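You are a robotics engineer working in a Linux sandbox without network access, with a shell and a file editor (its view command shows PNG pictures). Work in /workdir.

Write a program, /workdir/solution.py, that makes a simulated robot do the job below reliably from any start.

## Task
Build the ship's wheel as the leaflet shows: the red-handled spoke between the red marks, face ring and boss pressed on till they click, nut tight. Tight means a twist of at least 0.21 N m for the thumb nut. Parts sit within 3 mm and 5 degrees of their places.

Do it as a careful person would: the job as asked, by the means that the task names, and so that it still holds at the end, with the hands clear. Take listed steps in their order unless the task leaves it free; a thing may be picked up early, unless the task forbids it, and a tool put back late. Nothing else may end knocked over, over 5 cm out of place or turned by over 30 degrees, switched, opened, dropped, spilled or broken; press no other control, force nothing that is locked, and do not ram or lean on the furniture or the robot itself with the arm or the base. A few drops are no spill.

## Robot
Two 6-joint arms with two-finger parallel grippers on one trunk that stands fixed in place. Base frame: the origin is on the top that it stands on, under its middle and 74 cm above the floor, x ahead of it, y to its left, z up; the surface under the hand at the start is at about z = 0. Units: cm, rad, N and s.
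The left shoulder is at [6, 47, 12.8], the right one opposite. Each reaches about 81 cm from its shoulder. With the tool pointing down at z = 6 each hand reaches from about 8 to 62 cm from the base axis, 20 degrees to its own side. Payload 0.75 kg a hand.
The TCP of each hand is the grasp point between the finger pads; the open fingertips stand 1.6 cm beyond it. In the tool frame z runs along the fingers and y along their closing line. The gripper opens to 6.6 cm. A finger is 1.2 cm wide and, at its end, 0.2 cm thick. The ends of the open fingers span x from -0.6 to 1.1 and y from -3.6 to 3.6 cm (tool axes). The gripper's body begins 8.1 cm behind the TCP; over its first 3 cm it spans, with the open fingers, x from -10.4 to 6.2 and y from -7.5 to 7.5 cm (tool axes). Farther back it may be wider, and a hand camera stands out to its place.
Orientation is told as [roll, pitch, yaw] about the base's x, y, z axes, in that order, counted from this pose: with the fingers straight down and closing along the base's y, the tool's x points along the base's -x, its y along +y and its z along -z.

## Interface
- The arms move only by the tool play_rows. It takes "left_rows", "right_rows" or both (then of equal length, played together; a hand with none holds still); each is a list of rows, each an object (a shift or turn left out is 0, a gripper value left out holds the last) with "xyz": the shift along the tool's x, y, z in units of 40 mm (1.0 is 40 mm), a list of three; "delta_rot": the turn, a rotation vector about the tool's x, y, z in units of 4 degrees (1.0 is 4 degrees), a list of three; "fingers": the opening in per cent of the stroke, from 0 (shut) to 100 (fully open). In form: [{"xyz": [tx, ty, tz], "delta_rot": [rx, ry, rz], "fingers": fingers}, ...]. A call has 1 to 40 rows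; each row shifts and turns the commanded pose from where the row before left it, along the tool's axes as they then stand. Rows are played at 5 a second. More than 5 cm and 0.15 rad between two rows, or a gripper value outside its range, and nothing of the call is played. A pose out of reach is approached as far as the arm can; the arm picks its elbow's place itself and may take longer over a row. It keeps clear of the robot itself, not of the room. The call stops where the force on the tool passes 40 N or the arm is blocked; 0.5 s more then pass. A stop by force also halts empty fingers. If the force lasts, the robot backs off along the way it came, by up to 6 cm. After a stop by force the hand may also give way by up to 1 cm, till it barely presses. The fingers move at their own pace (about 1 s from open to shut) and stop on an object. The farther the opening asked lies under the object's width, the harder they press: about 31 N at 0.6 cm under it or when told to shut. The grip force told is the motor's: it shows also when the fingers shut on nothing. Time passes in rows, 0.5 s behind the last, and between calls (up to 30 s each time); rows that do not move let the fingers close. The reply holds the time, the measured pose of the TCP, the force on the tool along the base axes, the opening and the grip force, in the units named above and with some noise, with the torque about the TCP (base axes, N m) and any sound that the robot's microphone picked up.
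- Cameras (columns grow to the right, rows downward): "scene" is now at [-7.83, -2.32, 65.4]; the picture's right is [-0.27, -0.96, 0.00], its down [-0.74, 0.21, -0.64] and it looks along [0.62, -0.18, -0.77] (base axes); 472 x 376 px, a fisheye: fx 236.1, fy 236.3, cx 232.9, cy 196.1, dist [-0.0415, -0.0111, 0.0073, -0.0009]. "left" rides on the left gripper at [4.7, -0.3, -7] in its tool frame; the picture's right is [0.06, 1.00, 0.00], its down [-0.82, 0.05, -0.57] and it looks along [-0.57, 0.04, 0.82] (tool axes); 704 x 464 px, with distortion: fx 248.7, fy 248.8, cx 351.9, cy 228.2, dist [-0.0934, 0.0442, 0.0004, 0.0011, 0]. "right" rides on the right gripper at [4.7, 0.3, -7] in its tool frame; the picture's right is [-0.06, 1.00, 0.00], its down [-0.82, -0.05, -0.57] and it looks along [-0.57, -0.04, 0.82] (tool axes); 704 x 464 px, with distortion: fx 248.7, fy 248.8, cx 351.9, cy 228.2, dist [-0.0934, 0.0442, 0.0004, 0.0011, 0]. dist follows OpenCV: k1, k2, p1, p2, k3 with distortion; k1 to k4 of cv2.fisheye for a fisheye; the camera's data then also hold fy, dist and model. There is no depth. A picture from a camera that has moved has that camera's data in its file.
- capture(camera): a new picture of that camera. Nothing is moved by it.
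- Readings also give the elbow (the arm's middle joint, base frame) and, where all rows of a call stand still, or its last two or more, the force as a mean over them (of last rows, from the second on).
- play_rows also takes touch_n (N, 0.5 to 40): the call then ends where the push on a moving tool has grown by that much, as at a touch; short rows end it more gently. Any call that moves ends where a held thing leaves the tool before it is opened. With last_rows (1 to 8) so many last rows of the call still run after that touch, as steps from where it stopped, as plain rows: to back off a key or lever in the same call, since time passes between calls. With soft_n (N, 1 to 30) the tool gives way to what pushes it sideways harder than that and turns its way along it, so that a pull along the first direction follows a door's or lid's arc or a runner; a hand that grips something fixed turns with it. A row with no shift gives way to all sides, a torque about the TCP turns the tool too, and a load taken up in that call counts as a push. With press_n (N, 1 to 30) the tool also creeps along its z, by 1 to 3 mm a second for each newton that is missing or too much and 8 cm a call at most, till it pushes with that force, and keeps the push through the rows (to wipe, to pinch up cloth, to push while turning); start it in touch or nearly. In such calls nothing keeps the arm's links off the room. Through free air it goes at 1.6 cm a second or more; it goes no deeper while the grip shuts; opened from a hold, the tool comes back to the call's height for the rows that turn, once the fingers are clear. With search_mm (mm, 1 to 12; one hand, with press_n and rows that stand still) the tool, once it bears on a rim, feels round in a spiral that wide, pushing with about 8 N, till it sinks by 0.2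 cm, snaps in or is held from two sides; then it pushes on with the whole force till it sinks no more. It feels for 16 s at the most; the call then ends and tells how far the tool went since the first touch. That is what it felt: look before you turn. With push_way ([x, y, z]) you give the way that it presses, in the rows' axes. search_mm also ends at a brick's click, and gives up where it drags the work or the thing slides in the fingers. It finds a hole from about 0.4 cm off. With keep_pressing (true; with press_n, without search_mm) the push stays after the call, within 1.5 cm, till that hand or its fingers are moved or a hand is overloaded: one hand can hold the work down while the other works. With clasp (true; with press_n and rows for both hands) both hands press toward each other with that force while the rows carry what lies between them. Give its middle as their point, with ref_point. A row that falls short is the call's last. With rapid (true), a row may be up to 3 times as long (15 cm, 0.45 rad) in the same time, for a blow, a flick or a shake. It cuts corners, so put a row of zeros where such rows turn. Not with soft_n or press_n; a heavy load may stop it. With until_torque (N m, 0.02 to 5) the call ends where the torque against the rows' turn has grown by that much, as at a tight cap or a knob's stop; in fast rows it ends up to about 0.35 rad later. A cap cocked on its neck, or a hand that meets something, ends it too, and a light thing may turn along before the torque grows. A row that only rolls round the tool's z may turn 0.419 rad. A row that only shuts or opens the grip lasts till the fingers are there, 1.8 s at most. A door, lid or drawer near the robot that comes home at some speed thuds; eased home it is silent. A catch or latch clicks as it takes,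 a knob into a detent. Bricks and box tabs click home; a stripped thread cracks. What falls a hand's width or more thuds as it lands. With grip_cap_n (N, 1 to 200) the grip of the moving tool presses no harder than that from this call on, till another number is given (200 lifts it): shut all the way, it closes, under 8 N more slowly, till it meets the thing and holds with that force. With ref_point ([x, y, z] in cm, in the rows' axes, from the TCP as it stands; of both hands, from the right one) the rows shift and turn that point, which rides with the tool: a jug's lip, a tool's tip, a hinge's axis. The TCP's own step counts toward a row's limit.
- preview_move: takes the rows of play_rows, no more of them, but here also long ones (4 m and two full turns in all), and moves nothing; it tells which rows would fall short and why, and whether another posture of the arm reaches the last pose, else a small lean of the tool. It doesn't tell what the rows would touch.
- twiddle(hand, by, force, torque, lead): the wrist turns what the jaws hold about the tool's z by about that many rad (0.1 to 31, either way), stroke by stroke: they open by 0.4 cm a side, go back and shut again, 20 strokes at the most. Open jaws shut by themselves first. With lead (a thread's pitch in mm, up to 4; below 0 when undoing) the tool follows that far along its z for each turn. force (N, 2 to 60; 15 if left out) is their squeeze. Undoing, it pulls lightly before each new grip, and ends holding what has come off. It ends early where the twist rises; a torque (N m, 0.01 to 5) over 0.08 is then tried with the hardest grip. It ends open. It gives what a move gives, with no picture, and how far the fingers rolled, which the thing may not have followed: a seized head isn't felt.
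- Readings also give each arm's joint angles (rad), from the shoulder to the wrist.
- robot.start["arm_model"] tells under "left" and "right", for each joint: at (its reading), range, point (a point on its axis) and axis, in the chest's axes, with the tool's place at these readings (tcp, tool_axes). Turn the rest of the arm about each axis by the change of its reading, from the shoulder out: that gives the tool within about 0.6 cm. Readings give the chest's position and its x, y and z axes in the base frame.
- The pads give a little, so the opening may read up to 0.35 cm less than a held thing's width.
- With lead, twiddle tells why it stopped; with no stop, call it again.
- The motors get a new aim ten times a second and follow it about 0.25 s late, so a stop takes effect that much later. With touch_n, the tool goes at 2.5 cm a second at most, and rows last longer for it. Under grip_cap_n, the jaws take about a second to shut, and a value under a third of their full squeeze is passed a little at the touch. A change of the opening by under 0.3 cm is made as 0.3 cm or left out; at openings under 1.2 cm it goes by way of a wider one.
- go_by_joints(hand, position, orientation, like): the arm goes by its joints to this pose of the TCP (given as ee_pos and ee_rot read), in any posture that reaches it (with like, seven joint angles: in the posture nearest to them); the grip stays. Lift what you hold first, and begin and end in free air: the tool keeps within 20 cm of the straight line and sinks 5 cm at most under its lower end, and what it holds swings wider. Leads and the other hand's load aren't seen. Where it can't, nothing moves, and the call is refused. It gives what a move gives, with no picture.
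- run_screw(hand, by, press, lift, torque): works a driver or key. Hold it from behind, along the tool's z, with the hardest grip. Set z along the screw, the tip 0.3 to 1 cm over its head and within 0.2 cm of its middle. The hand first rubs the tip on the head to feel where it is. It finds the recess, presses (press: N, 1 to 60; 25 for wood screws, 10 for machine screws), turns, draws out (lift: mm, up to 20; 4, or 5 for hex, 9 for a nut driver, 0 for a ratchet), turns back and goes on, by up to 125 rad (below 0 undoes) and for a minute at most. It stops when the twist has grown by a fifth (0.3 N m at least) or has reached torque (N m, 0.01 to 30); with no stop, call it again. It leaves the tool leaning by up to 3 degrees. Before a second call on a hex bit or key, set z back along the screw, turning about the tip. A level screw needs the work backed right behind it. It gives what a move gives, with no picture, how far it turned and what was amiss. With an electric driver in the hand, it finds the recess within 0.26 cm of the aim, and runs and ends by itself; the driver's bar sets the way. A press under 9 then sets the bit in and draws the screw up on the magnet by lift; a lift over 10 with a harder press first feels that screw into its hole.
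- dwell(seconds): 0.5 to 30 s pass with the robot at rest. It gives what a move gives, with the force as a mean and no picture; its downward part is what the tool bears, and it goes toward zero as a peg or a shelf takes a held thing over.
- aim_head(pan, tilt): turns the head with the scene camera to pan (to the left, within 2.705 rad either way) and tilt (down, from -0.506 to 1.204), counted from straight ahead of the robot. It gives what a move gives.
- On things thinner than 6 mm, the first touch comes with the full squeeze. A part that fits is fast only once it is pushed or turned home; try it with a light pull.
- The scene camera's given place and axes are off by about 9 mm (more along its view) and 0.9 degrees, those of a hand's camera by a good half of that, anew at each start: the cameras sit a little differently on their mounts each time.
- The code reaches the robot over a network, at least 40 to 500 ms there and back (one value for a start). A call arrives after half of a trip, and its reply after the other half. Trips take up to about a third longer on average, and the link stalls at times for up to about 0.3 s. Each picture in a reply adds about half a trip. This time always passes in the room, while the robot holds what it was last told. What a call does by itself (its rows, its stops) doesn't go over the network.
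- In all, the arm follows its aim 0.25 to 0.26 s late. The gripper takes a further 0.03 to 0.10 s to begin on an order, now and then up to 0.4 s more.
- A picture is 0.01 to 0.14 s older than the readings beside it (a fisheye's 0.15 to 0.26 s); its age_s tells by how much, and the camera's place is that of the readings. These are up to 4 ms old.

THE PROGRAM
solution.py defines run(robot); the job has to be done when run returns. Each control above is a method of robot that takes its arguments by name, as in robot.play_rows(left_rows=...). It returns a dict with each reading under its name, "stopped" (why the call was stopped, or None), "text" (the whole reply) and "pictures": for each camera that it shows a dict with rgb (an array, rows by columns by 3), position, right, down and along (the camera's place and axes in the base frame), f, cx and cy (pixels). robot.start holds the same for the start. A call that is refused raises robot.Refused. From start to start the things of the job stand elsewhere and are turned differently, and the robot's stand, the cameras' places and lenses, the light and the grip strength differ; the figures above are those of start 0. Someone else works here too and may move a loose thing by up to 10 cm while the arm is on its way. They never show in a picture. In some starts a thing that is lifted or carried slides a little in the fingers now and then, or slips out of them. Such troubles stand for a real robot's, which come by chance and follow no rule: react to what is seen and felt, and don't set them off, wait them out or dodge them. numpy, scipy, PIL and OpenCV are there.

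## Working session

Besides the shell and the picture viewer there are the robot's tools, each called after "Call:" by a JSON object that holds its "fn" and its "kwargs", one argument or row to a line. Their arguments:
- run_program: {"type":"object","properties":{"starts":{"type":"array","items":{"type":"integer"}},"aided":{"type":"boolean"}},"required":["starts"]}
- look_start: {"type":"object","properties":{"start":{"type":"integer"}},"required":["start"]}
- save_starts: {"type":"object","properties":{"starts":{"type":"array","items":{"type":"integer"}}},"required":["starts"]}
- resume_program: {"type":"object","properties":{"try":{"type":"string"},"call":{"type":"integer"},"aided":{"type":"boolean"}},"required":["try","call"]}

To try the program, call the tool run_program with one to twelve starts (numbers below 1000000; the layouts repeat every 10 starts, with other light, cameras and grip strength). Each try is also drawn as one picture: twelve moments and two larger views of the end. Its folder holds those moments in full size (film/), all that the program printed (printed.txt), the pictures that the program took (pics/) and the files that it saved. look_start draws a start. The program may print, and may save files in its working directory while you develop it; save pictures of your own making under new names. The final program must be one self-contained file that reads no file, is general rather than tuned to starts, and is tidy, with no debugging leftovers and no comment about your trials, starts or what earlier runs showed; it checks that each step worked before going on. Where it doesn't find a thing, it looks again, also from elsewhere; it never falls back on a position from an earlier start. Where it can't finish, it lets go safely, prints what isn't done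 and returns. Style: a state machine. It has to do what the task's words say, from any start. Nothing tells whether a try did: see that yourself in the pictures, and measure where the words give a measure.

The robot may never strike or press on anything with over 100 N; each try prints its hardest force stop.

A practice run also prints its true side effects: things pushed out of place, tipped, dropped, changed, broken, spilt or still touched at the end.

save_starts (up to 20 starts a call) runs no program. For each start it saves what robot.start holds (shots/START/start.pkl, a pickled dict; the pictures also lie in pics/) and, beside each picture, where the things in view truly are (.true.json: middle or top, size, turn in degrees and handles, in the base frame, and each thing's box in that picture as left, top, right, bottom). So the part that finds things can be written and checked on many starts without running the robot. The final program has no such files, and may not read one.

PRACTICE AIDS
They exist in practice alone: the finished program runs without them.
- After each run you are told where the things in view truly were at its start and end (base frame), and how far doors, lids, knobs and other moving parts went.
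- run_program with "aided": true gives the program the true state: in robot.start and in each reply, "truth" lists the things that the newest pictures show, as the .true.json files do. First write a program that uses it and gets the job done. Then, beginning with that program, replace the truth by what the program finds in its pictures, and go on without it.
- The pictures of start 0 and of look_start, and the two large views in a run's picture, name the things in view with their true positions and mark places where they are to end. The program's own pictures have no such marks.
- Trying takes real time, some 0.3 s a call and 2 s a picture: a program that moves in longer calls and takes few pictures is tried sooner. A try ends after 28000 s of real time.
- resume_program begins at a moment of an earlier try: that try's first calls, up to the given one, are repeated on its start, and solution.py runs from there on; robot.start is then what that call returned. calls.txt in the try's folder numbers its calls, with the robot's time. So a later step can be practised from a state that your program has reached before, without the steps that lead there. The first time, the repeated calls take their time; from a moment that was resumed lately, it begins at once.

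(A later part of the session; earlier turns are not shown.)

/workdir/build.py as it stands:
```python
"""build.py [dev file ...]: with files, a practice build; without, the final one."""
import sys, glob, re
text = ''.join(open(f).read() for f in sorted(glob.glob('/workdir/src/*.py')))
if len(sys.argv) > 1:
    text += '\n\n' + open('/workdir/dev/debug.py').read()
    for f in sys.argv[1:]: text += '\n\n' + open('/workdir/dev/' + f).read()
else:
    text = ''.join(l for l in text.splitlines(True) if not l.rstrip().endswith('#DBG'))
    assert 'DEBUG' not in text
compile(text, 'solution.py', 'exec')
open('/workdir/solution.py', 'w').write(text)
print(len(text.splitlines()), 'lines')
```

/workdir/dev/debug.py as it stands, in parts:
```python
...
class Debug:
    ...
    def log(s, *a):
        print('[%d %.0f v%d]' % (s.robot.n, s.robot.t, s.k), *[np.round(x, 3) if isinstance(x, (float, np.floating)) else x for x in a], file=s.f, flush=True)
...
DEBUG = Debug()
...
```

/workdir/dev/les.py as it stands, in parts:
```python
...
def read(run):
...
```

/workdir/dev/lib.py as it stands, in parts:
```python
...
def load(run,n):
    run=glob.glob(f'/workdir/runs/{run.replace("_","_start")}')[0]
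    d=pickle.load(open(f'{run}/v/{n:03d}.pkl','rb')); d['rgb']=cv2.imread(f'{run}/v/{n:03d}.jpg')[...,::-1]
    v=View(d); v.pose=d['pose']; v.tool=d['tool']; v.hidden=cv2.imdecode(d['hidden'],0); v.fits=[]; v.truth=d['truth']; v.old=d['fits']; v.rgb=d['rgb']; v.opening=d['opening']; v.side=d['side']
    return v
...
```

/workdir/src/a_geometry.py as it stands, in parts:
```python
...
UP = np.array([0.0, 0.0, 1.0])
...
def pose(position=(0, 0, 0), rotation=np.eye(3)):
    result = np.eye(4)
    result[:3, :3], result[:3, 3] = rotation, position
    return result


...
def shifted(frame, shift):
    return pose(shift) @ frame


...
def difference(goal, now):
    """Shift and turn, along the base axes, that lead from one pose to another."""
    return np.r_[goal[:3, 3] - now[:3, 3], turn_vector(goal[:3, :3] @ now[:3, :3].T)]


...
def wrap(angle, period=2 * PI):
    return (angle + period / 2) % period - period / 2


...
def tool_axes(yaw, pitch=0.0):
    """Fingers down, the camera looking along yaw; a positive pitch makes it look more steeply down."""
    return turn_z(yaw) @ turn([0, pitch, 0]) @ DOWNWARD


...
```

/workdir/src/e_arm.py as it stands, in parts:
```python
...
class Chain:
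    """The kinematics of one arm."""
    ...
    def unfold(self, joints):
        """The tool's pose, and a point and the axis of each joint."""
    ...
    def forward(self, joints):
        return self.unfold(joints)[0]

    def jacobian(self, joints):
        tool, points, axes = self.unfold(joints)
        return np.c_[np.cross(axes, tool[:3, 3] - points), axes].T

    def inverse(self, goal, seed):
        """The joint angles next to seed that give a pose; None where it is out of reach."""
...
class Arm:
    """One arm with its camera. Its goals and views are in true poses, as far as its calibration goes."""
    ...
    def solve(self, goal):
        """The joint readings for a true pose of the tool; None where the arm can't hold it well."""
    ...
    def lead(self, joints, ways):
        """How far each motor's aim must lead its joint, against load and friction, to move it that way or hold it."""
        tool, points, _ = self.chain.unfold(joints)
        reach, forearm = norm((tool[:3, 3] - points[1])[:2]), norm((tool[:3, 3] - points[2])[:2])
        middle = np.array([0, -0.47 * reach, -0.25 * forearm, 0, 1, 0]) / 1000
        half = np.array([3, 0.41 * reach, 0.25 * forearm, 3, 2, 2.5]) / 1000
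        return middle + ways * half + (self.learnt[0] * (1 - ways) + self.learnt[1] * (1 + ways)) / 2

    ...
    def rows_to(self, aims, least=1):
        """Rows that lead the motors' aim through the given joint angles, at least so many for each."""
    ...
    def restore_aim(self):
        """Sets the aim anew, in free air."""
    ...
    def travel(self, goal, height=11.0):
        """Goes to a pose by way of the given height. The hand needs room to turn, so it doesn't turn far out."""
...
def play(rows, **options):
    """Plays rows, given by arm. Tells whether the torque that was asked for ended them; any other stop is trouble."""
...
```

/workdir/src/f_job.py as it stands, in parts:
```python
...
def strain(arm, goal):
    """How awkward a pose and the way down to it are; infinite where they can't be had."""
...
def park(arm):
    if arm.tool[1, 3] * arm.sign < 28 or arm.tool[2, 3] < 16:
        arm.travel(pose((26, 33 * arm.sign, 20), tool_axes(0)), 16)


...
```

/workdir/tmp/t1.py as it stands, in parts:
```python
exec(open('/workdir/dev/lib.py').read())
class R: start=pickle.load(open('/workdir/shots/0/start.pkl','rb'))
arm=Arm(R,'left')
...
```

```bash
cd /workdir; export OMP_NUM_THREADS=1 OPENBLAS_NUM_THREADS=1; cat > tmp/t2.py <<'E'
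exec(open('/workdir/dev/lib.py').read())
class R: start=pickle.load(open('/workdir/shots/0/start.pkl','rb'))
arm=Arm(R,'right')
last=None
for l in open('runs/020_start33/pre.txt'):
    yaw,z,p=map(float,l.split()[:3]); m=re.search(r'\(row (\d+): ([^;]*);',l)
    if (yaw,z)!=last: print(); print('%5.1f %4.1f'%(yaw,z),end=' ')
    last=(yaw,z)
    if not m: print('|  none                 ',end=''); continue
    r=27-.5*(int(m[1])-1)+.25
    q=arm.chain.inverse(pose((6+r,-47,z),tool_axes(yaw,p)),arm.upright)
    if q is None: print('|',r,m[2][:10],end=''); continue
    P=arm.chain.unfold(q)[1]
    print('| %4.1f %s q3 %.2f w%4.1f,%4.1f'%(r,m[2].replace('the arm would meet the robot\'s ','')[:4],q[2],norm((P[4]-arm.shoulder)[:2]),P[4][2]),end='')
print(); print(arm.chain.unfold(arm.upright)[1])
E
python3 tmp/t2.py
```

```text
  0.0  2.5 | 19.8 body q3 2.86 w12.0,20.9| 17.2 body q3 2.80 w13.3,22.1| 13.2 body q3 2.79 w13.3,22.5| 12.2 body q3 2.71 w16.2,22.1| 11.8 body q3 2.63 w19.5,20.9
  0.0  7.5 | 12.8 body q3 2.87 w 5.0,25.9| 12.2 body q3 2.79 w 8.3,27.1| 12.2 body q3 2.70 w12.3,27.5| 12.2 body q3 2.61 w16.2,27.1| 12.2 body q3 2.53 w20.0,25.9
  0.0 12.0 |  none                 |  none                 |  none                 |  none                 |  none                 
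  0.8  2.5 | 17.8 body q3 2.81 w13.5,20.9| 17.2 body q3 2.75 w14.8,22.1| 16.8 body q3 2.69 w16.8,22.5| 16.2 body q3 2.62 w19.2,22.1| 15.2 body q3 2.56 w21.4,20.9
  0.8  7.5 | 15.2 body q3 2.76 w11.3,25.9| 15.2 body q3 2.69 w12.8,27.1| 14.8 body q3 2.64 w14.8,27.5| 14.8 body q3 2.57 w17.7,27.1| 14.2 body q3 2.51 w20.4,25.9
  0.8 12.0 | 10.2 body q3 2.70 w 7.4,30.4|  8.8 body q3 2.67 w 6.6,31.6|  9.2 body q3 2.62 w 9.3,32.0|  9.2 body q3 2.58 w12.3,31.6|  9.2 body q3 2.54 w15.7,30.4
  1.6  2.5 | 17.8 body q3 2.63 w19.4,20.9| 16.8 body q3 2.68 w17.2,22.1| 16.8 body q3 2.69 w16.7,22.5| 16.8 body q3 2.68 w17.2,22.1| 16.8 body q3 2.66 w18.5,20.9
  1.6  7.5 | 15.8 body q3 2.60 w17.6,25.9| 15.8 body q3 2.61 w16.2,27.1| 15.2 body q3 2.62 w15.2,27.5| 15.2 body q3 2.62 w15.8,27.1| 15.2 body q3 2.61 w17.1,25.9
  1.6 12.0 | 10.2 body q3 2.60 w12.9,30.4| 10.2 body q3 2.60 w11.0,31.6|  9.8 body q3 2.61 w 9.7,32.0|  9.8 body q3 2.61 w10.5,31.6| 10.2 body q3 2.60 w12.9,30.4
  2.4  2.5 | 15.2 body q3 2.56 w21.6,20.9| 16.2 body q3 2.61 w19.4,22.1| 16.8 body q3 2.69 w16.7,22.5| 17.8 body q3 2.75 w15.1,22.1| 20.2 body q3 2.75 w15.4,20.9
  2.4  7.5 | 14.2 body q3 2.51 w20.7,25.9| 14.2 body q3 2.58 w17.4,27.1| 14.8 body q3 2.64 w14.7,27.5| 15.2 body q3 2.70 w12.6,27.1| 15.8 body q3 2.76 w11.3,25.9
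  2.4 12.0 |  8.8 body q3 2.55 w15.4,30.4|  8.2 body q3 2.59 w11.5,31.6|  8.2 body q3 2.63 w 8.2,32.0|  9.8 body q3 2.66 w 7.3,31.6| 11.8 body q3 2.69 w 8.0,30.4
  2.9  2.5 | 12.2 body q3 2.61 w19.9,20.9| 13.2 body q3 2.68 w17.1,22.1| 14.8 body q3 2.75 w14.7,22.5| 18.8 body q3 2.75 w14.9,22.1| 25.2 body q3 2.68 w17.8,20.9
  2.9  7.5 | 12.8 body q3 2.52 w20.4,25.9| 12.8 body q3 2.60 w16.6,27.1| 12.8 body q3 2.69 w12.7,27.5| 14.8 body q3 2.74 w10.9,27.1| 16.8 body q3 2.80 w 9.4,25.9
  2.9 12.0 |  none                 |  none                 |  none                 |  none                 | 13.2 body q3 2.71 w 6.0,30.4
 -0.8  2.5 | 18.2 body q3 2.80 w14.0,20.9| 17.8 body q3 2.74 w15.3,22.1| 17.2 body q3 2.67 w17.3,22.5| 16.2 body q3 2.62 w19.2,22.1| 15.8 body q3 2.55 w21.9,20.9
 -0.8  7.5 | 15.8 body q3 2.75 w11.7,25.9| 15.2 body q3 2.69 w12.8,27.1| 15.2 body q3 2.62 w15.3,27.5| 14.8 body q3 2.57 w17.8,27.1| 14.8 body q3 2.50 w20.9,25.9
 -0.8 12.0 | 11.2 body q3 2.69 w 8.1,30.4|  9.8 body q3 2.66 w 7.5,31.6|  9.2 body q3 2.62 w 9.3,32.0|  9.2 body q3 2.58 w12.4,31.6|  9.8 body q3 2.53 w16.2,30.4
 -1.6  2.5 | 16.8 body q3 2.66 w18.5,20.9| 16.8 body q3 2.68 w17.2,22.1| 16.8 body q3 2.69 w16.8,22.5| 16.8 body q3 2.68 w17.2,22.1| 17.8 body q3 2.63 w19.4,20.9
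 -1.6  7.5 | 15.2 body q3 2.61 w17.1,25.9| 15.2 body q3 2.62 w15.8,27.1| 15.2 body q3 2.62 w15.3,27.5| 15.2 body q3 2.62 w15.8,27.1| 15.8 body q3 2.60 w17.6,25.9
 -1.6 12.0 | 10.2 body q3 2.60 w12.9,30.4|  9.8 body q3 2.61 w10.5,31.6|  9.8 body q3 2.61 w 9.8,32.0| 10.2 body q3 2.60 w11.0,31.6|  9.8 body q3 2.61 w12.5,30.4
 -2.4  2.5 | 14.8 body q3 2.57 w21.1,20.9| 15.8 body q3 2.63 w18.9,22.1| 16.8 body q3 2.69 w16.7,22.5| 17.2 body q3 2.76 w14.6,22.1| 20.2 body q3 2.75 w15.4,20.9
 -2.4  7.5 | 14.2 body q3 2.51 w20.7,25.9| 14.2 body q3 2.58 w17.4,27.1| 14.2 body q3 2.65 w14.2,27.5| 14.8 body q3 2.71 w12.1,27.1| 15.2 body q3 2.77 w10.9,25.9
 -2.4 12.0 |  8.2 body q3 2.56 w14.9,30.4|  8.8 body q3 2.59 w12.0,31.6|  8.8 body q3 2.63 w 8.7,32.0|  8.2 body q3 2.68 w 6.0,31.6| 10.8 body q3 2.70 w 7.3,30.4
[[  6.   -47.     8.01]
 [  6.   -47.    12.81]
 [ 14.6  -39.42  41.17]
 [ 29.59 -26.2   41.8 ]
 [ 37.09 -19.59  42.12]
 [ 37.   -19.64  31.65]]
```

```bash
cd /workdir; cat > dev/y4.py <<'E'
def run(robot):
    robot = DEBUG.wrap(robot)
    arms = Arm(robot, "right"), Arm(robot, "left")
    for a in arms: park(a)
    arm = arms[1]
    Arm.learn = lambda self: None
    def say(tag, goal):
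        DEBUG.log(tag.ljust(10), ((goal - arm.joints) * 1000).round(0), (10 * difference(arm.chain.forward(goal), arm.chain.forward(arm.joints))[:3]).round(1), arm.joints[2].round(2))
    def gbj(aim):
        arm.aim = arm.chain.forward(aim); arm.aim_known = False; arm.restore_aim()
    for spot in ((18.3, -7.5, 8), (30, -3, 8)):
        G = pose(spot, tool_axes(1.08)); H = shifted(G, 2 * UP)
        arm.travel(G)
        g, h = arm.solve(G), arm.solve(H); w = np.sign(g - h) * (np.abs(g - h) > .0004); DEBUG.log('change', (g - h) * 1000)
        for mode in ('rows2', 'rows8', 'slow', 'gbj'):
            gbj(g + arm.lead(g, 0 * w))
            for _ in range(4):
                for tag, a, b, ways in (('up', g, h, -w), ('down', h, g, w)):
                    end = b + arm.lead(b, ways)
                    if mode == 'gbj': gbj(end)
                    else:
                        rows = arm.rows_to([a + arm.lead(a, ways)]) + arm.rows_to([end], 16 if mode == 'slow' else 4) + [{}] * (8 if mode == 'rows8' else 2)
                        play({arm: rows})
                    say(mode + ' ' + tag, b)
                    play({arm: arm.rows_to([b + arm.lead(b, 0 * w)])})
E
python3 build.py y4.py
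```

```text
1780 lines
```

Call:
{"fn": "run_program", "kwargs": {
  "starts": [20],
  "aided": true
}}

```text
start 20: the program ran to its end; ended at 266 s after 143 calls; force stops 0; side effects: none; picture: runs/021_start20/film.png
truly, at the start (base frame, cm): wheel back middle [21.1, -0.9, 3.1], turned 152.0 degrees; red handled spoke middle [30.1, 30.9, 2.3], turned -87.0 degrees; spoke middle [30.3, 27.1, 2.3], turned -87.0 degrees; spoke middle [30.5, 23.3, 2.3], turned -87.0 degrees; spoke middle [29.2, 49.8, 2.3], turned -87.0 degrees; spoke middle [29.4, 46.0, 2.3], turned -87.0 degrees; spoke middle [29.5, 42.3, 2.3], turned -87.0 degrees; spoke middle [29.7, 38.5, 2.3], turned -87.0 degrees; spoke middle [29.9, 34.7, 2.3], turned -87.0 degrees; hub plate middle [28.6, -31.7, 1.4], turned -88.0 degrees; face ring middle [27.1, -30.9, 2.2], turned 16.0 degrees; thumb nut middle [33.8, -47.0, 1.4], turned -88.0 degrees; red boss middle [24.9, -49.0, 1.8], turned 179.0 degrees; leaflet middle [55.0, -2.3, 13.3], turned -91.0 degrees; wheel parts board middle [28.8, -35.7, 0.8], turned -88.0 degrees; wheel parts board middle [29.3, 36.6, 1.3], turned -87.0 degrees
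truly, at the end (base frame, cm): wheel back middle [28.5, -6.9, 3.1], turned 148.0 degrees; red handled spoke middle [30.1, 30.9, 2.3], turned -87.0 degrees; spoke middle [30.3, 27.1, 2.3], turned -87.0 degrees; spoke middle [30.5, 23.3, 2.3], turned -87.0 degrees; spoke middle [29.2, 49.8, 2.3], turned -87.0 degrees; spoke middle [29.4, 46.0, 2.3], turned -87.0 degrees; spoke middle [29.5, 42.3, 2.3], turned -87.0 degrees; spoke middle [29.7, 38.5, 2.3], turned -87.0 degrees; spoke middle [29.9, 34.7, 2.3], turned -87.0 degrees; hub plate middle [28.6, -31.7, 1.4], turned -88.0 degrees; face ring middle [27.1, -30.9, 2.2], turned 16.0 degrees; thumb nut middle [33.8, -47.0, 1.4], turned -88.0 degrees; red boss middle [24.9, -49.0, 1.8], turned 179.0 degrees; wheel parts board middle [28.8, -35.7, 0.8], turned -88.0 degrees; leaflet middle [55.0, -2.3, 13.3], turned -91.0 degrees; wheel parts board middle [29.3, 36.6, 1.3], turned -87.0 degrees
```

```bash
cd /workdir; cut -d']' -f2- runs/021_start20/log.txt | paste - - | cut -c1-220 | sed 's/  */ /g'
```

```text
 change [ -0. 0.43 65.875 -0.004 -66.305 -0.034]	 rows2 up [-1. 7. -8. 2. 5. -1.] [ 0.2 -0.3 -1.6] 0.74
 rows2 down [ 0. -8. 8. 2. -7. -2.] [-0.3 -0.3 2.4] 0.79	 rows2 up [-0. 8. -9. -1. 9. -0.] [ 0.2 0.4 -2. ] 0.74
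 rows2 down [ 1. -1. -10. 0. 7. -1.] [-0.3 -0.8 3.3] 0.8	 rows2 up [-0. -2. 18. 1. -9. -2.] [-0.4 1.5 -4.2] 0.71
 rows2 down [ 1. -4. -2. 0. -1. -1.] [-0.5 -0.9 2.6] 0.8	 rows2 up [ 1. -3. 28. 1. -15. -1.] [-0.9 2. -6.6] 0.7
 rows2 down [ 1. -15. 21. 2. -15. -1.] [-0.8 0.7 1.8] 0.77	 rows8 up [-1. 4. -6. 1. 4. -1.] [ 0.2 -0.1 -0.2] 0.73
 rows8 down [ -0. 2. -14. -0. 9. -2.] [ 0.3 -1. 3. ] 0.81	 rows8 up [-0. 3. 16. -1. -8. -0.] [-0.1 1.6 -6.5] 0.71
 rows8 down [ 1. -7. 7. 0. -6. -1.] [-0.4 -0.3 1.7] 0.79	 rows8 up [-1. -3. 7. 2. -3. -3.] [-0.1 0.7 -0.4] 0.72
 rows8 down [ 1. -12. 10. 1. -10. -1.] [-0.4 -0.5 3.5] 0.78	 rows8 up [ 0. -3. 22. -2. -9. -2.] [-0.3 2.3 -4.8] 0.71
 rows8 down [ 0. -4. 4. -0. -2. -2.] [-0.2 0.1 1.4] 0.79	 slow up [ 0. 4. -5. 0. 1. -2.] [-0. -0.6 -0.5] 0.73
 slow down [ 0. -8. 12. 1. -15. -2.] [ 0.1 -1. 0.8] 0.78	 slow up [ -0. -4. 21. 1. -12. -2.] [-0.4 1.4 -4.1] 0.71
 slow down [ 1. -9. 12. -2. -15. -1.] [-0.3 -1. 1.4] 0.78	 slow up [ 1. 1. 25. -2. -17. -1.] [-0.4 1.1 -7.7] 0.7
 slow down [ 1. -6. 17. -1. -18. -1.] [-0.4 -0.5 -1.9] 0.78	 slow up [ 1. -1. 38. -1. -28. -1.] [ -0.6 1.3 -10.6] 0.69
 slow down [ 1. -11. 28. 1. -28. -1.] [-0.5 -0.5 -2.3] 0.77	 gbj up [ 0. -8. 9. -0. -6. -2.] [-0.3 0.4 1.7] 0.72
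 gbj down [ 1. -8. 11. -1. -11. -1.] [-0.2 -0.2 0.9] 0.78	 gbj up [ 0. -4. 1. 0. 3. -2.] [-0.4 0.6 1.9] 0.73
 gbj down [ 1. -7. 10. 1. -11. -1.] [-0.5 -0.6 1.2] 0.78	 gbj up [ 0. -7. 7. -2. -4. -2.] [0. 0.3 1.7] 0.72
 gbj down [ 1. -5. 5. 0. -5. -1.] [-0.3 -0.3 1.2] 0.79	 gbj up [ 1. -5. 10. -2. -6. -2.] [-0.1 0.5 -0.1] 0.72
 gbj down [ 1. -5. 7. -1. -9. -1.] [-0.2 -0.6 0.9] 0.79	 change [ -0. 2.744 61.618 -0.003 -64.362 -0.041]
 rows2 up [ 1. 7. -16. 2. 10. -1.] [-0.5 -1.3 1. ] 0.79	 rows2 down [ 2. -10. 10. -1. -10. -2.] [-0.4 -0.6 2.6] 0.83
 rows2 up [ 1. -5. 5. 2. 2. -1.] [-1.2 0.9 1.2] 0.77	 rows2 down [ 1. -2. -21. 0. 8. -3.] [ 1. -3. 7.5] 0.86
 rows2 up [ 0. 7. -8. 0. 9. -2.] [-0.4 0.4 -1.6] 0.78	 rows2 down [ 1. -5. 3. -1. -3. -3.] [-0.5 -0.3 1.8] 0.83
 rows2 up [ 0. 1. -4. -1. 8. -2.] [-0.4 0.8 0.4] 0.78	 rows2 down [ 1. -11. 13. 0. -9. -3.] [-0.6 0.3 1.8] 0.82
 rows8 up [ 0. 3. 6. 1. 1. -2.] [-0.9 1.2 -3.5] 0.77	 rows8 down [ 1. -1. -14. 2. 9. -4.] [-0. -1.5 4.7] 0.85
 rows8 up [ 1. 0. -4. 0. 4. -1.] [-0.3 -0.2 1. ] 0.78	 rows8 down [ 0. -3. -5. 0. 2. -4.] [ 0.2 -0.9 3.2] 0.84
 rows8 up [-0. -3. 14. -1. -6. -4.] [-0.4 1.5 -2.8] 0.76	 rows8 down [ 0. -10. 4. 0. -5. -4.] [ 0.1 -0.8 4.3] 0.83
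 rows8 up [-0. 1. -4. 0. 6. -4.] [-0.1 0.5 0.4] 0.78	 rows8 down [ 0. -5. 5. -2. -8. -4.] [ 0.5 -0.5 1. ] 0.83
 slow up [-1. -2. 7. 2. -2. -3.] [-0.3 0.9 -1.2] 0.77	 slow down [ 0. -3. 2. -1. -5. -4.] [ 0.2 -0.7 0.8] 0.83
 slow up [ 0. -4. 23. 0. -18. -4.] [-0.4 0.5 -4.4] 0.75	 slow down [ 1. -8. 12. -1. -17. -3.] [ 0.3 -1.2 0.9] 0.83
 slow up [ -1. -2. 23. 1. -17. -5.] [-0.1 1.1 -6.1] 0.75	 slow down [ 1. -2. 10. -2. -13. -3.] [ 0.3 -0.4 -2.1] 0.83
 slow up [ -1. -3. 43. 0. -32. -3.] [ -0.5 1.8 -11.5] 0.73	 slow down [ -0. -5. 16. -1. -21. -4.] [ 0.7 -0.8 -2.1] 0.82
 gbj up [-0. -9. 13. -2. -7. -2.] [0. 0.9 1.3] 0.76	 gbj down [-0. -3. 2. -1. -4. -4.] [ 0.7 -0.3 1. ] 0.83
 gbj up [-0. -5. 3. 2. 0. -4.] [-0.4 0.5 1.8] 0.77	 gbj down [ 0. -2. -0. -0. -2. -4.] [ 0.1 -0.5 0.9] 0.84
 gbj up [-0. -5. 13. 0. -8. -4.] [-0.3 0.8 -1. ] 0.76	 gbj down [ 1. -7. 10. -0. -12. -4.] [-0. -0.6 0.7] 0.83
 gbj up [ 0. 2. -10. -0. 11. -4.] [-0.2 0.2 2.1] 0.79	 gbj down [ 1. -5. 6. 1. -7. -3.] [-0.4 -0.5 0.8] 0.83
```

```bash
cd /workdir; cat > dev/y5.py <<'E'
def run(robot):
    robot = DEBUG.wrap(robot)
    arms = Arm(robot, "right"), Arm(robot, "left")
    Arm.learn = lambda self: None
    for a in arms: park(a)
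    rng = np.random.default_rng(int(abs(robot.start['left_ee_pos'][1]) * 100)); rec = []
    for arm in arms:
        def gbj(aim):
            arm.aim = arm.chain.forward(aim); arm.aim_known = False; arm.restore_aim(); return arm.aim_known
        n = 0
        while n < 12:
            spot = (rng.uniform(20, 40), arm.sign * (rng.uniform(-8, 12) if n % 3 else rng.uniform(20, 45)), 11)
            G = pose(spot, tool_axes(rng.uniform(-3, 3), rng.choice([0, 0, .2, -.2, .4, -.4])))
            if strain(arm, G) > 1 or arm.chain.unfold(arm.solve(G))[1][2][1] * arm.sign > 51: continue
            n += 1
            try: arm.travel(G, 13)
            except Trouble as e: DEBUG.log(e); continue
            g = arm.solve(G)
            for k in range(14):
                goal = g + rng.normal(size=6) * np.array([5, 8, 12, 8, 10, 10]) / 1000
                if k % 2: goal = arm.solve(shifted(G, (rng.normal() * .15, rng.normal() * .15, (k % 4 - 2) * rng.uniform(.2, .8))))
                if goal is None: continue
                before = arm.joints; ways = np.sign(goal - before)
                aim = goal + arm.lead(goal, ways); t = arm.reply['time']
                if gbj(aim):
                    tool, P, A = arm.chain.unfold(arm.joints)
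                    rec.append(dict(side=arm.side, n=n, k=k, before=before, goal=goal, aim=aim, q=arm.joints, read=np.array(arm.reply[arm.side + '_joint angles'])[Chain.LIVE], tool=tool, P=P, A=A, J=arm.chain.jacobian(arm.joints), dt=arm.reply['time'] - t))
            pickle.dump(rec, open('rec.pkl', 'wb'))
        park(arm)
E
python3 build.py y5.py
```

```text
1784 lines
```

Call:
{"fn": "run_program", "kwargs": {
  "starts": [21,29],
  "aided": true
}}

```text
start 21: the program ran to its end; ended at 473 s after 391 calls; force stops 0; side effects: none; picture: runs/022_start21/film.png
truly, at the start (base frame, cm): wheel back middle [24.8, 1.0, 3.1], turned 76.0 degrees; red handled spoke middle [37.0, 30.9, 2.3], turned -91.0 degrees; spoke middle [37.0, 27.1, 2.3], turned -91.0 degrees; spoke middle [36.9, 23.3, 2.3], turned -91.0 degrees; spoke middle [37.4, 49.9, 2.3], turned -91.0 degrees; spoke middle [37.3, 46.1, 2.3], turned -91.0 degrees; spoke middle [37.3, 42.3, 2.3], turned -91.0 degrees; spoke middle [37.2, 38.5, 2.3], turned -91.0 degrees; spoke middle [37.1, 34.7, 2.3], turned -91.0 degrees; hub plate middle [31.7, -29.7, 1.4], turned -92.0 degrees; face ring middle [31.7, -29.7, 2.2], turned -92.0 degrees; thumb nut middle [35.6, -46.4, 1.4], turned 76.0 degrees; red boss middle [28.2, -45.6, 1.8], turned -32.0 degrees; wheel parts board middle [31.6, -33.7, 0.8], turned -92.0 degrees; leaflet middle [58.9, -8.4, 13.3], turned -86.0 degrees; wheel parts board middle [36.6, 36.7, 1.3], turned -91.0 degrees
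truly, at the end (base frame, cm): wheel back middle [24.8, 1.0, 3.1], turned 76.0 degrees; red handled spoke middle [37.0, 30.9, 2.3], turned -91.0 degrees; spoke middle [37.0, 27.1, 2.3], turned -91.0 degrees; spoke middle [36.9, 23.3, 2.3], turned -91.0 degrees; spoke middle [37.4, 49.9, 2.3], turned -91.0 degrees; spoke middle [37.3, 46.1, 2.3], turned -91.0 degrees; spoke middle [37.3, 42.3, 2.3], turned -91.0 degrees; spoke middle [37.2, 38.5, 2.3], turned -91.0 degrees; spoke middle [37.1, 34.7, 2.3], turned -91.0 degrees; hub plate middle [31.7, -29.7, 1.4], turned -92.0 degrees; face ring middle [31.7, -29.7, 2.2], turned -92.0 degrees; thumb nut middle [35.6, -46.4, 1.4], turned 76.0 degrees; red boss middle [28.2, -45.6, 1.8], turned -32.0 degrees; wheel parts board middle [31.6, -33.7, 0.8], turned -92.0 degrees; wheel parts board middle [36.6, 36.7, 1.3], turned -91.0 degrees; leaflet middle [58.9, -8.4, 13.3], turned -86.0 degrees

start 29: the program ran to its end; ended at 502 s after 393 calls; force stops 0; side effects: none; picture: runs/022_start29/film.png
truly, at the start (base frame, cm): wheel back middle [25.5, 0.2, 3.1], turned 33.0 degrees; red handled spoke middle [29.8, 32.6, 2.3], turned -102.0 degrees; spoke middle [29.0, 28.8, 2.3], turned -102.0 degrees; spoke middle [28.2, 25.1, 2.3], turned -102.0 degrees; spoke middle [33.7, 51.1, 2.3], turned -102.0 degrees; spoke middle [32.9, 47.4, 2.3], turned -102.0 degrees; spoke middle [32.2, 43.7, 2.3], turned -102.0 degrees; spoke middle [31.4, 40.0, 2.3], turned -102.0 degrees; spoke middle [30.6, 36.3, 2.3], turned -102.0 degrees; hub plate middle [29.2, -32.1, 1.4], turned -89.0 degrees; face ring middle [28.7, -33.0, 2.2], turned -3.0 degrees; thumb nut middle [34.0, -47.6, 1.4],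 turned -89.0 degrees; red boss middle [25.0, -47.7, 1.8], turned -89.0 degrees; wheel parts board middle [29.3, -36.1, 0.8], turned -89.0 degrees; leaflet middle [59.9, 7.2, 13.3], turned -87.0 degrees; wheel parts board middle [30.4, 38.3, 1.3], turned -102.0 degrees
truly, at the end (base frame, cm): wheel back middle [25.5, 0.2, 3.1], turned 33.0 degrees; red handled spoke middle [29.8, 32.6, 2.3], turned -102.0 degrees; spoke middle [29.0, 28.8, 2.3], turned -102.0 degrees; spoke middle [28.2, 25.1, 2.3], turned -102.0 degrees; spoke middle [33.7, 51.1, 2.3], turned -102.0 degrees; spoke middle [32.9, 47.4, 2.3], turned -102.0 degrees; spoke middle [32.2, 43.7, 2.3], turned -102.0 degrees; spoke middle [31.4, 40.0, 2.3], turned -102.0 degrees; spoke middle [30.6, 36.3, 2.3], turned -102.0 degrees; hub plate middle [29.2, -32.1, 1.4], turned -89.0 degrees; face ring middle [28.7, -33.0, 2.2], turned -3.0 degrees; thumb nut middle [34.0, -47.6, 1.4], turned -89.0 degrees; red boss middle [25.0, -47.7, 1.8], turned -89.0 degrees; wheel parts board middle [29.3, -36.1, 0.8], turned -89.0 degrees; wheel parts board middle [30.4, 38.3, 1.3], turned -102.0 degrees; leaflet middle [59.9, 7.2, 13.3], turned -87.0 degrees
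```

```bash
cd /workdir; cat runs/022_start21/log.txt | cut -c1-200 | head; cat > dev/y5a.py <<'E'
import pickle, numpy as np
np.set_printoptions(precision=2, suppress=True, linewidth=220)
R=[]
for i,run in enumerate(('022_start21','022_start29')):
    for r in pickle.load(open(f'runs/{run}/rec.pkl','rb')): r['g']=2*i+(r['side']=='left'); R.append(r)
print(len(R), 'dt',np.percentile([r['dt'] for r in R],[5,50,95]))
def lever(r,j,p): return np.cross(p-r['P'][j],[0,0,-1])@r['A'][j]
for j in range(6):
  for s in (1,-1):
    S=[r for r in R if s*(r['goal']-r['before'])[j]>.007 and s*(r['q']-r['before'])[j]>.003]
    y=np.array([(r['aim']-r['q'])[j]*1000 for r in S])
    T=lambda r:r['tool'][:3,3]
    line='j%d %+d n=%d mean %.1f sd %.1f groups %s'%(j+1,s,len(S),y.mean(),y.std(),np.array([y[[r['g']==g for r in S]].mean() for g in range(4)]).round(1))
    for name,F in (('tcp',lambda r:[lever(r,j,T(r))]),('wrist',lambda r:[lever(r,j,r['P'][4])]),('flange',lambda r:[lever(r,j,r['P'][5])]),('both',lambda r:[lever(r,j,r['P'][4]),lever(r,j,T(r))-lever(r,j,r['P'][4]),lever(r,j,r['P'][j]+r['tool'][:3,0]),1000*abs((r['goal']-r['before'])[j])])):
        X=np.array([[1]+F(r) for r in S]); c=np.linalg.lstsq(X,y,rcond=None)[0]
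        line+=' | %s %s %.1f'%(name,c,(y-X@c).std())
    print(line)
  for lo,hi in ((0,1),(1,2),(2,3),(3,5),(5,7),(7,12),(12,99)):
    S=[r for r in R if lo<abs(r['goal']-r['before'])[j]*1000<=hi]
    e=np.array([np.sign((r['goal']-r['before'])[j])*(r['goal']-r['q'])[j]*1000 for r in S])
    print('  %d-%d: %.1f±%.1f'%(lo,hi,e.mean(),e.std()),end='')
  print()
E
python3 dev/y5a.py
```

```text
672 dt [0.8 0.8 0.9]
j1 +1 n=88 mean 3.4 sd 1.5 groups [3.9 3.3 3.1 3. ] | tcp [3.37 0.  ] 1.5 | wrist [3.37 0.  ] 1.5 | flange [3.37 0.  ] 1.5 | both [3.07 0.   0.   0.   0.03] 1.5
j1 -1 n=90 mean -3.6 sd 1.5 groups [-3.4 -3.9 -3.6 -3.6] | tcp [-3.61  0.  ] 1.5 | wrist [-3.61  0.  ] 1.5 | flange [-3.61  0.  ] 1.5 | both [-3.41  0.    0.    0.   -0.02] 1.5
  0-1: -0.5±1.1  1-2: -0.1±1.4  2-3: -0.2±1.2  3-5: 0.1±1.4  5-7: 0.4±1.4  7-12: 0.5±1.5  12-99: 0.6±1.7
j2 +1 n=164 mean -0.9 sd 3.0 groups [ 0.2 -1.9 -1.3 -0.6] | tcp [ 6.89 -0.19] 2.1 | wrist [ 7.99 -0.22] 2.1 | flange [ 7.6  -0.21] 2.1 | both [ 7.04 -0.22 -0.06  0.12  0.08] 2.0
j2 -1 n=164 mean -41.3 sd 8.8 groups [-41.6 -38.6 -42.5 -42.4] | tcp [-6.4 -0.8] 3.0 | wrist [-3.19 -0.89] 2.6 | flange [-3.81 -0.87] 2.4 | both [-2.12 -0.89 -0.32 -0.05 -0.08] 2.3
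  0-1: -0.9±2.1  1-2: -0.0±2.2  2-3: 0.3±2.1  3-5: 1.1±2.8  5-7: 1.9±2.4  7-12: 2.5±2.8  12-99: 2.5±3.2
j3 +1 n=256 mean 1.5 sd 2.9 groups [1.9 1.5 1.7 1. ] | tcp [ 4.75 -0.11] 2.8 | wrist [14.85 -0.47] 2.8 | flange [ 8.2  -0.23] 2.8 | both [14.41 -0.48 -0.07  0.07  0.03] 2.8
j3 -1 n=203 mean -14.2 sd 3.3 groups [-14.1 -13.2 -15.4 -13.9] | tcp [-13.47  -0.02] 3.3 | wrist [-12.02  -0.07] 3.3 | flange [-12.83  -0.05] 3.3 | both [-13.58   0.03   0.    -0.49  -0.08] 3.2
  0-1: -1.0±2.6  1-2: -1.8±2.6  2-3: -1.6±2.6  3-5: -0.1±3.0  5-7: 0.4±3.4  7-12: 0.4±3.4  12-99: 0.7±3.4
j4 +1 n=158 mean 3.7 sd 2.5 groups [3.9 3.5 3.  4.5] | tcp [ 3.65 -0.33] 2.3 | wrist [  3.64 -23.82] 2.5 | flange [ 3.65 -0.63] 2.3 | both [ 3.49 38.82 -0.34  0.44  0.02] 2.3
j4 -1 n=134 mean -3.4 sd 2.6 groups [-3.3 -2.8 -3.5 -3.8] | tcp [-2.93 -0.36] 2.3 | wrist [ -3.53 -92.5 ] 2.6 | flange [-2.93 -0.68] 2.3 | both [ -2.33 -22.59  -0.37   0.26  -0.05] 2.3
  0-1: -1.0±2.3  1-2: -1.2±2.1  2-3: -0.4±2.2  3-5: -0.6±2.6  5-7: -0.0±2.5  7-12: 0.6±2.7  12-99: 0.8±2.7
j5 +1 n=228 mean 3.7 sd 3.5 groups [3.2 3.2 5.1 3.1] | tcp [ 3.74 -0.19] 3.5 | wrist [3.68 0.  ] 3.5 | flange [ 3.74 -0.36] 3.5 | both [ 3.35 -0.   -0.21  0.46  0.02] 3.5
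j5 -1 n=292 mean -3.9 sd 3.2 groups [-3.8 -3.4 -4.4 -4. ] | tcp [-3.83 -0.16] 3.2 | wrist [-3.91  0.  ] 3.2 | flange [-3.83 -0.31] 3.2 | both [-1.52  0.   -0.19  0.57 -0.12] 3.0
  0-1: -0.9±2.0  1-2: -0.0±2.1  2-3: -1.1±2.8  3-5: 1.1±2.2  5-7: 0.5±3.0  7-12: 1.1±3.2  12-99: 2.3±3.7
j6 +1 n=178 mean 3.1 sd 2.9 groups [3.5 3.1 3.1 2.8] | tcp [   3.14 -169.8 ] 2.9 | wrist [3.13 7.22] 2.9 | flange [3.14 0.  ] 2.9 | both [   1.87 -219.1  -207.43   13.22    0.09] 2.9
j6 -1 n=181 mean -3.5 sd 2.9 groups [-2.9 -4.3 -3.2 -3.4] | tcp [-3.48 14.37] 2.9 | wrist [  -3.45 -173.64] 2.9 | flange [-3.48  0.  ] 2.9 | both [ -2.41 -42.16   5.95 -45.55  -0.08] 2.8
  0-1: -1.3±2.4  1-2: -0.6±2.8  2-3: -0.7±2.6  3-5: -0.8±2.8  5-7: 0.5±2.4  7-12: 0.7±3.1  12-99: 1.1±2.9
```

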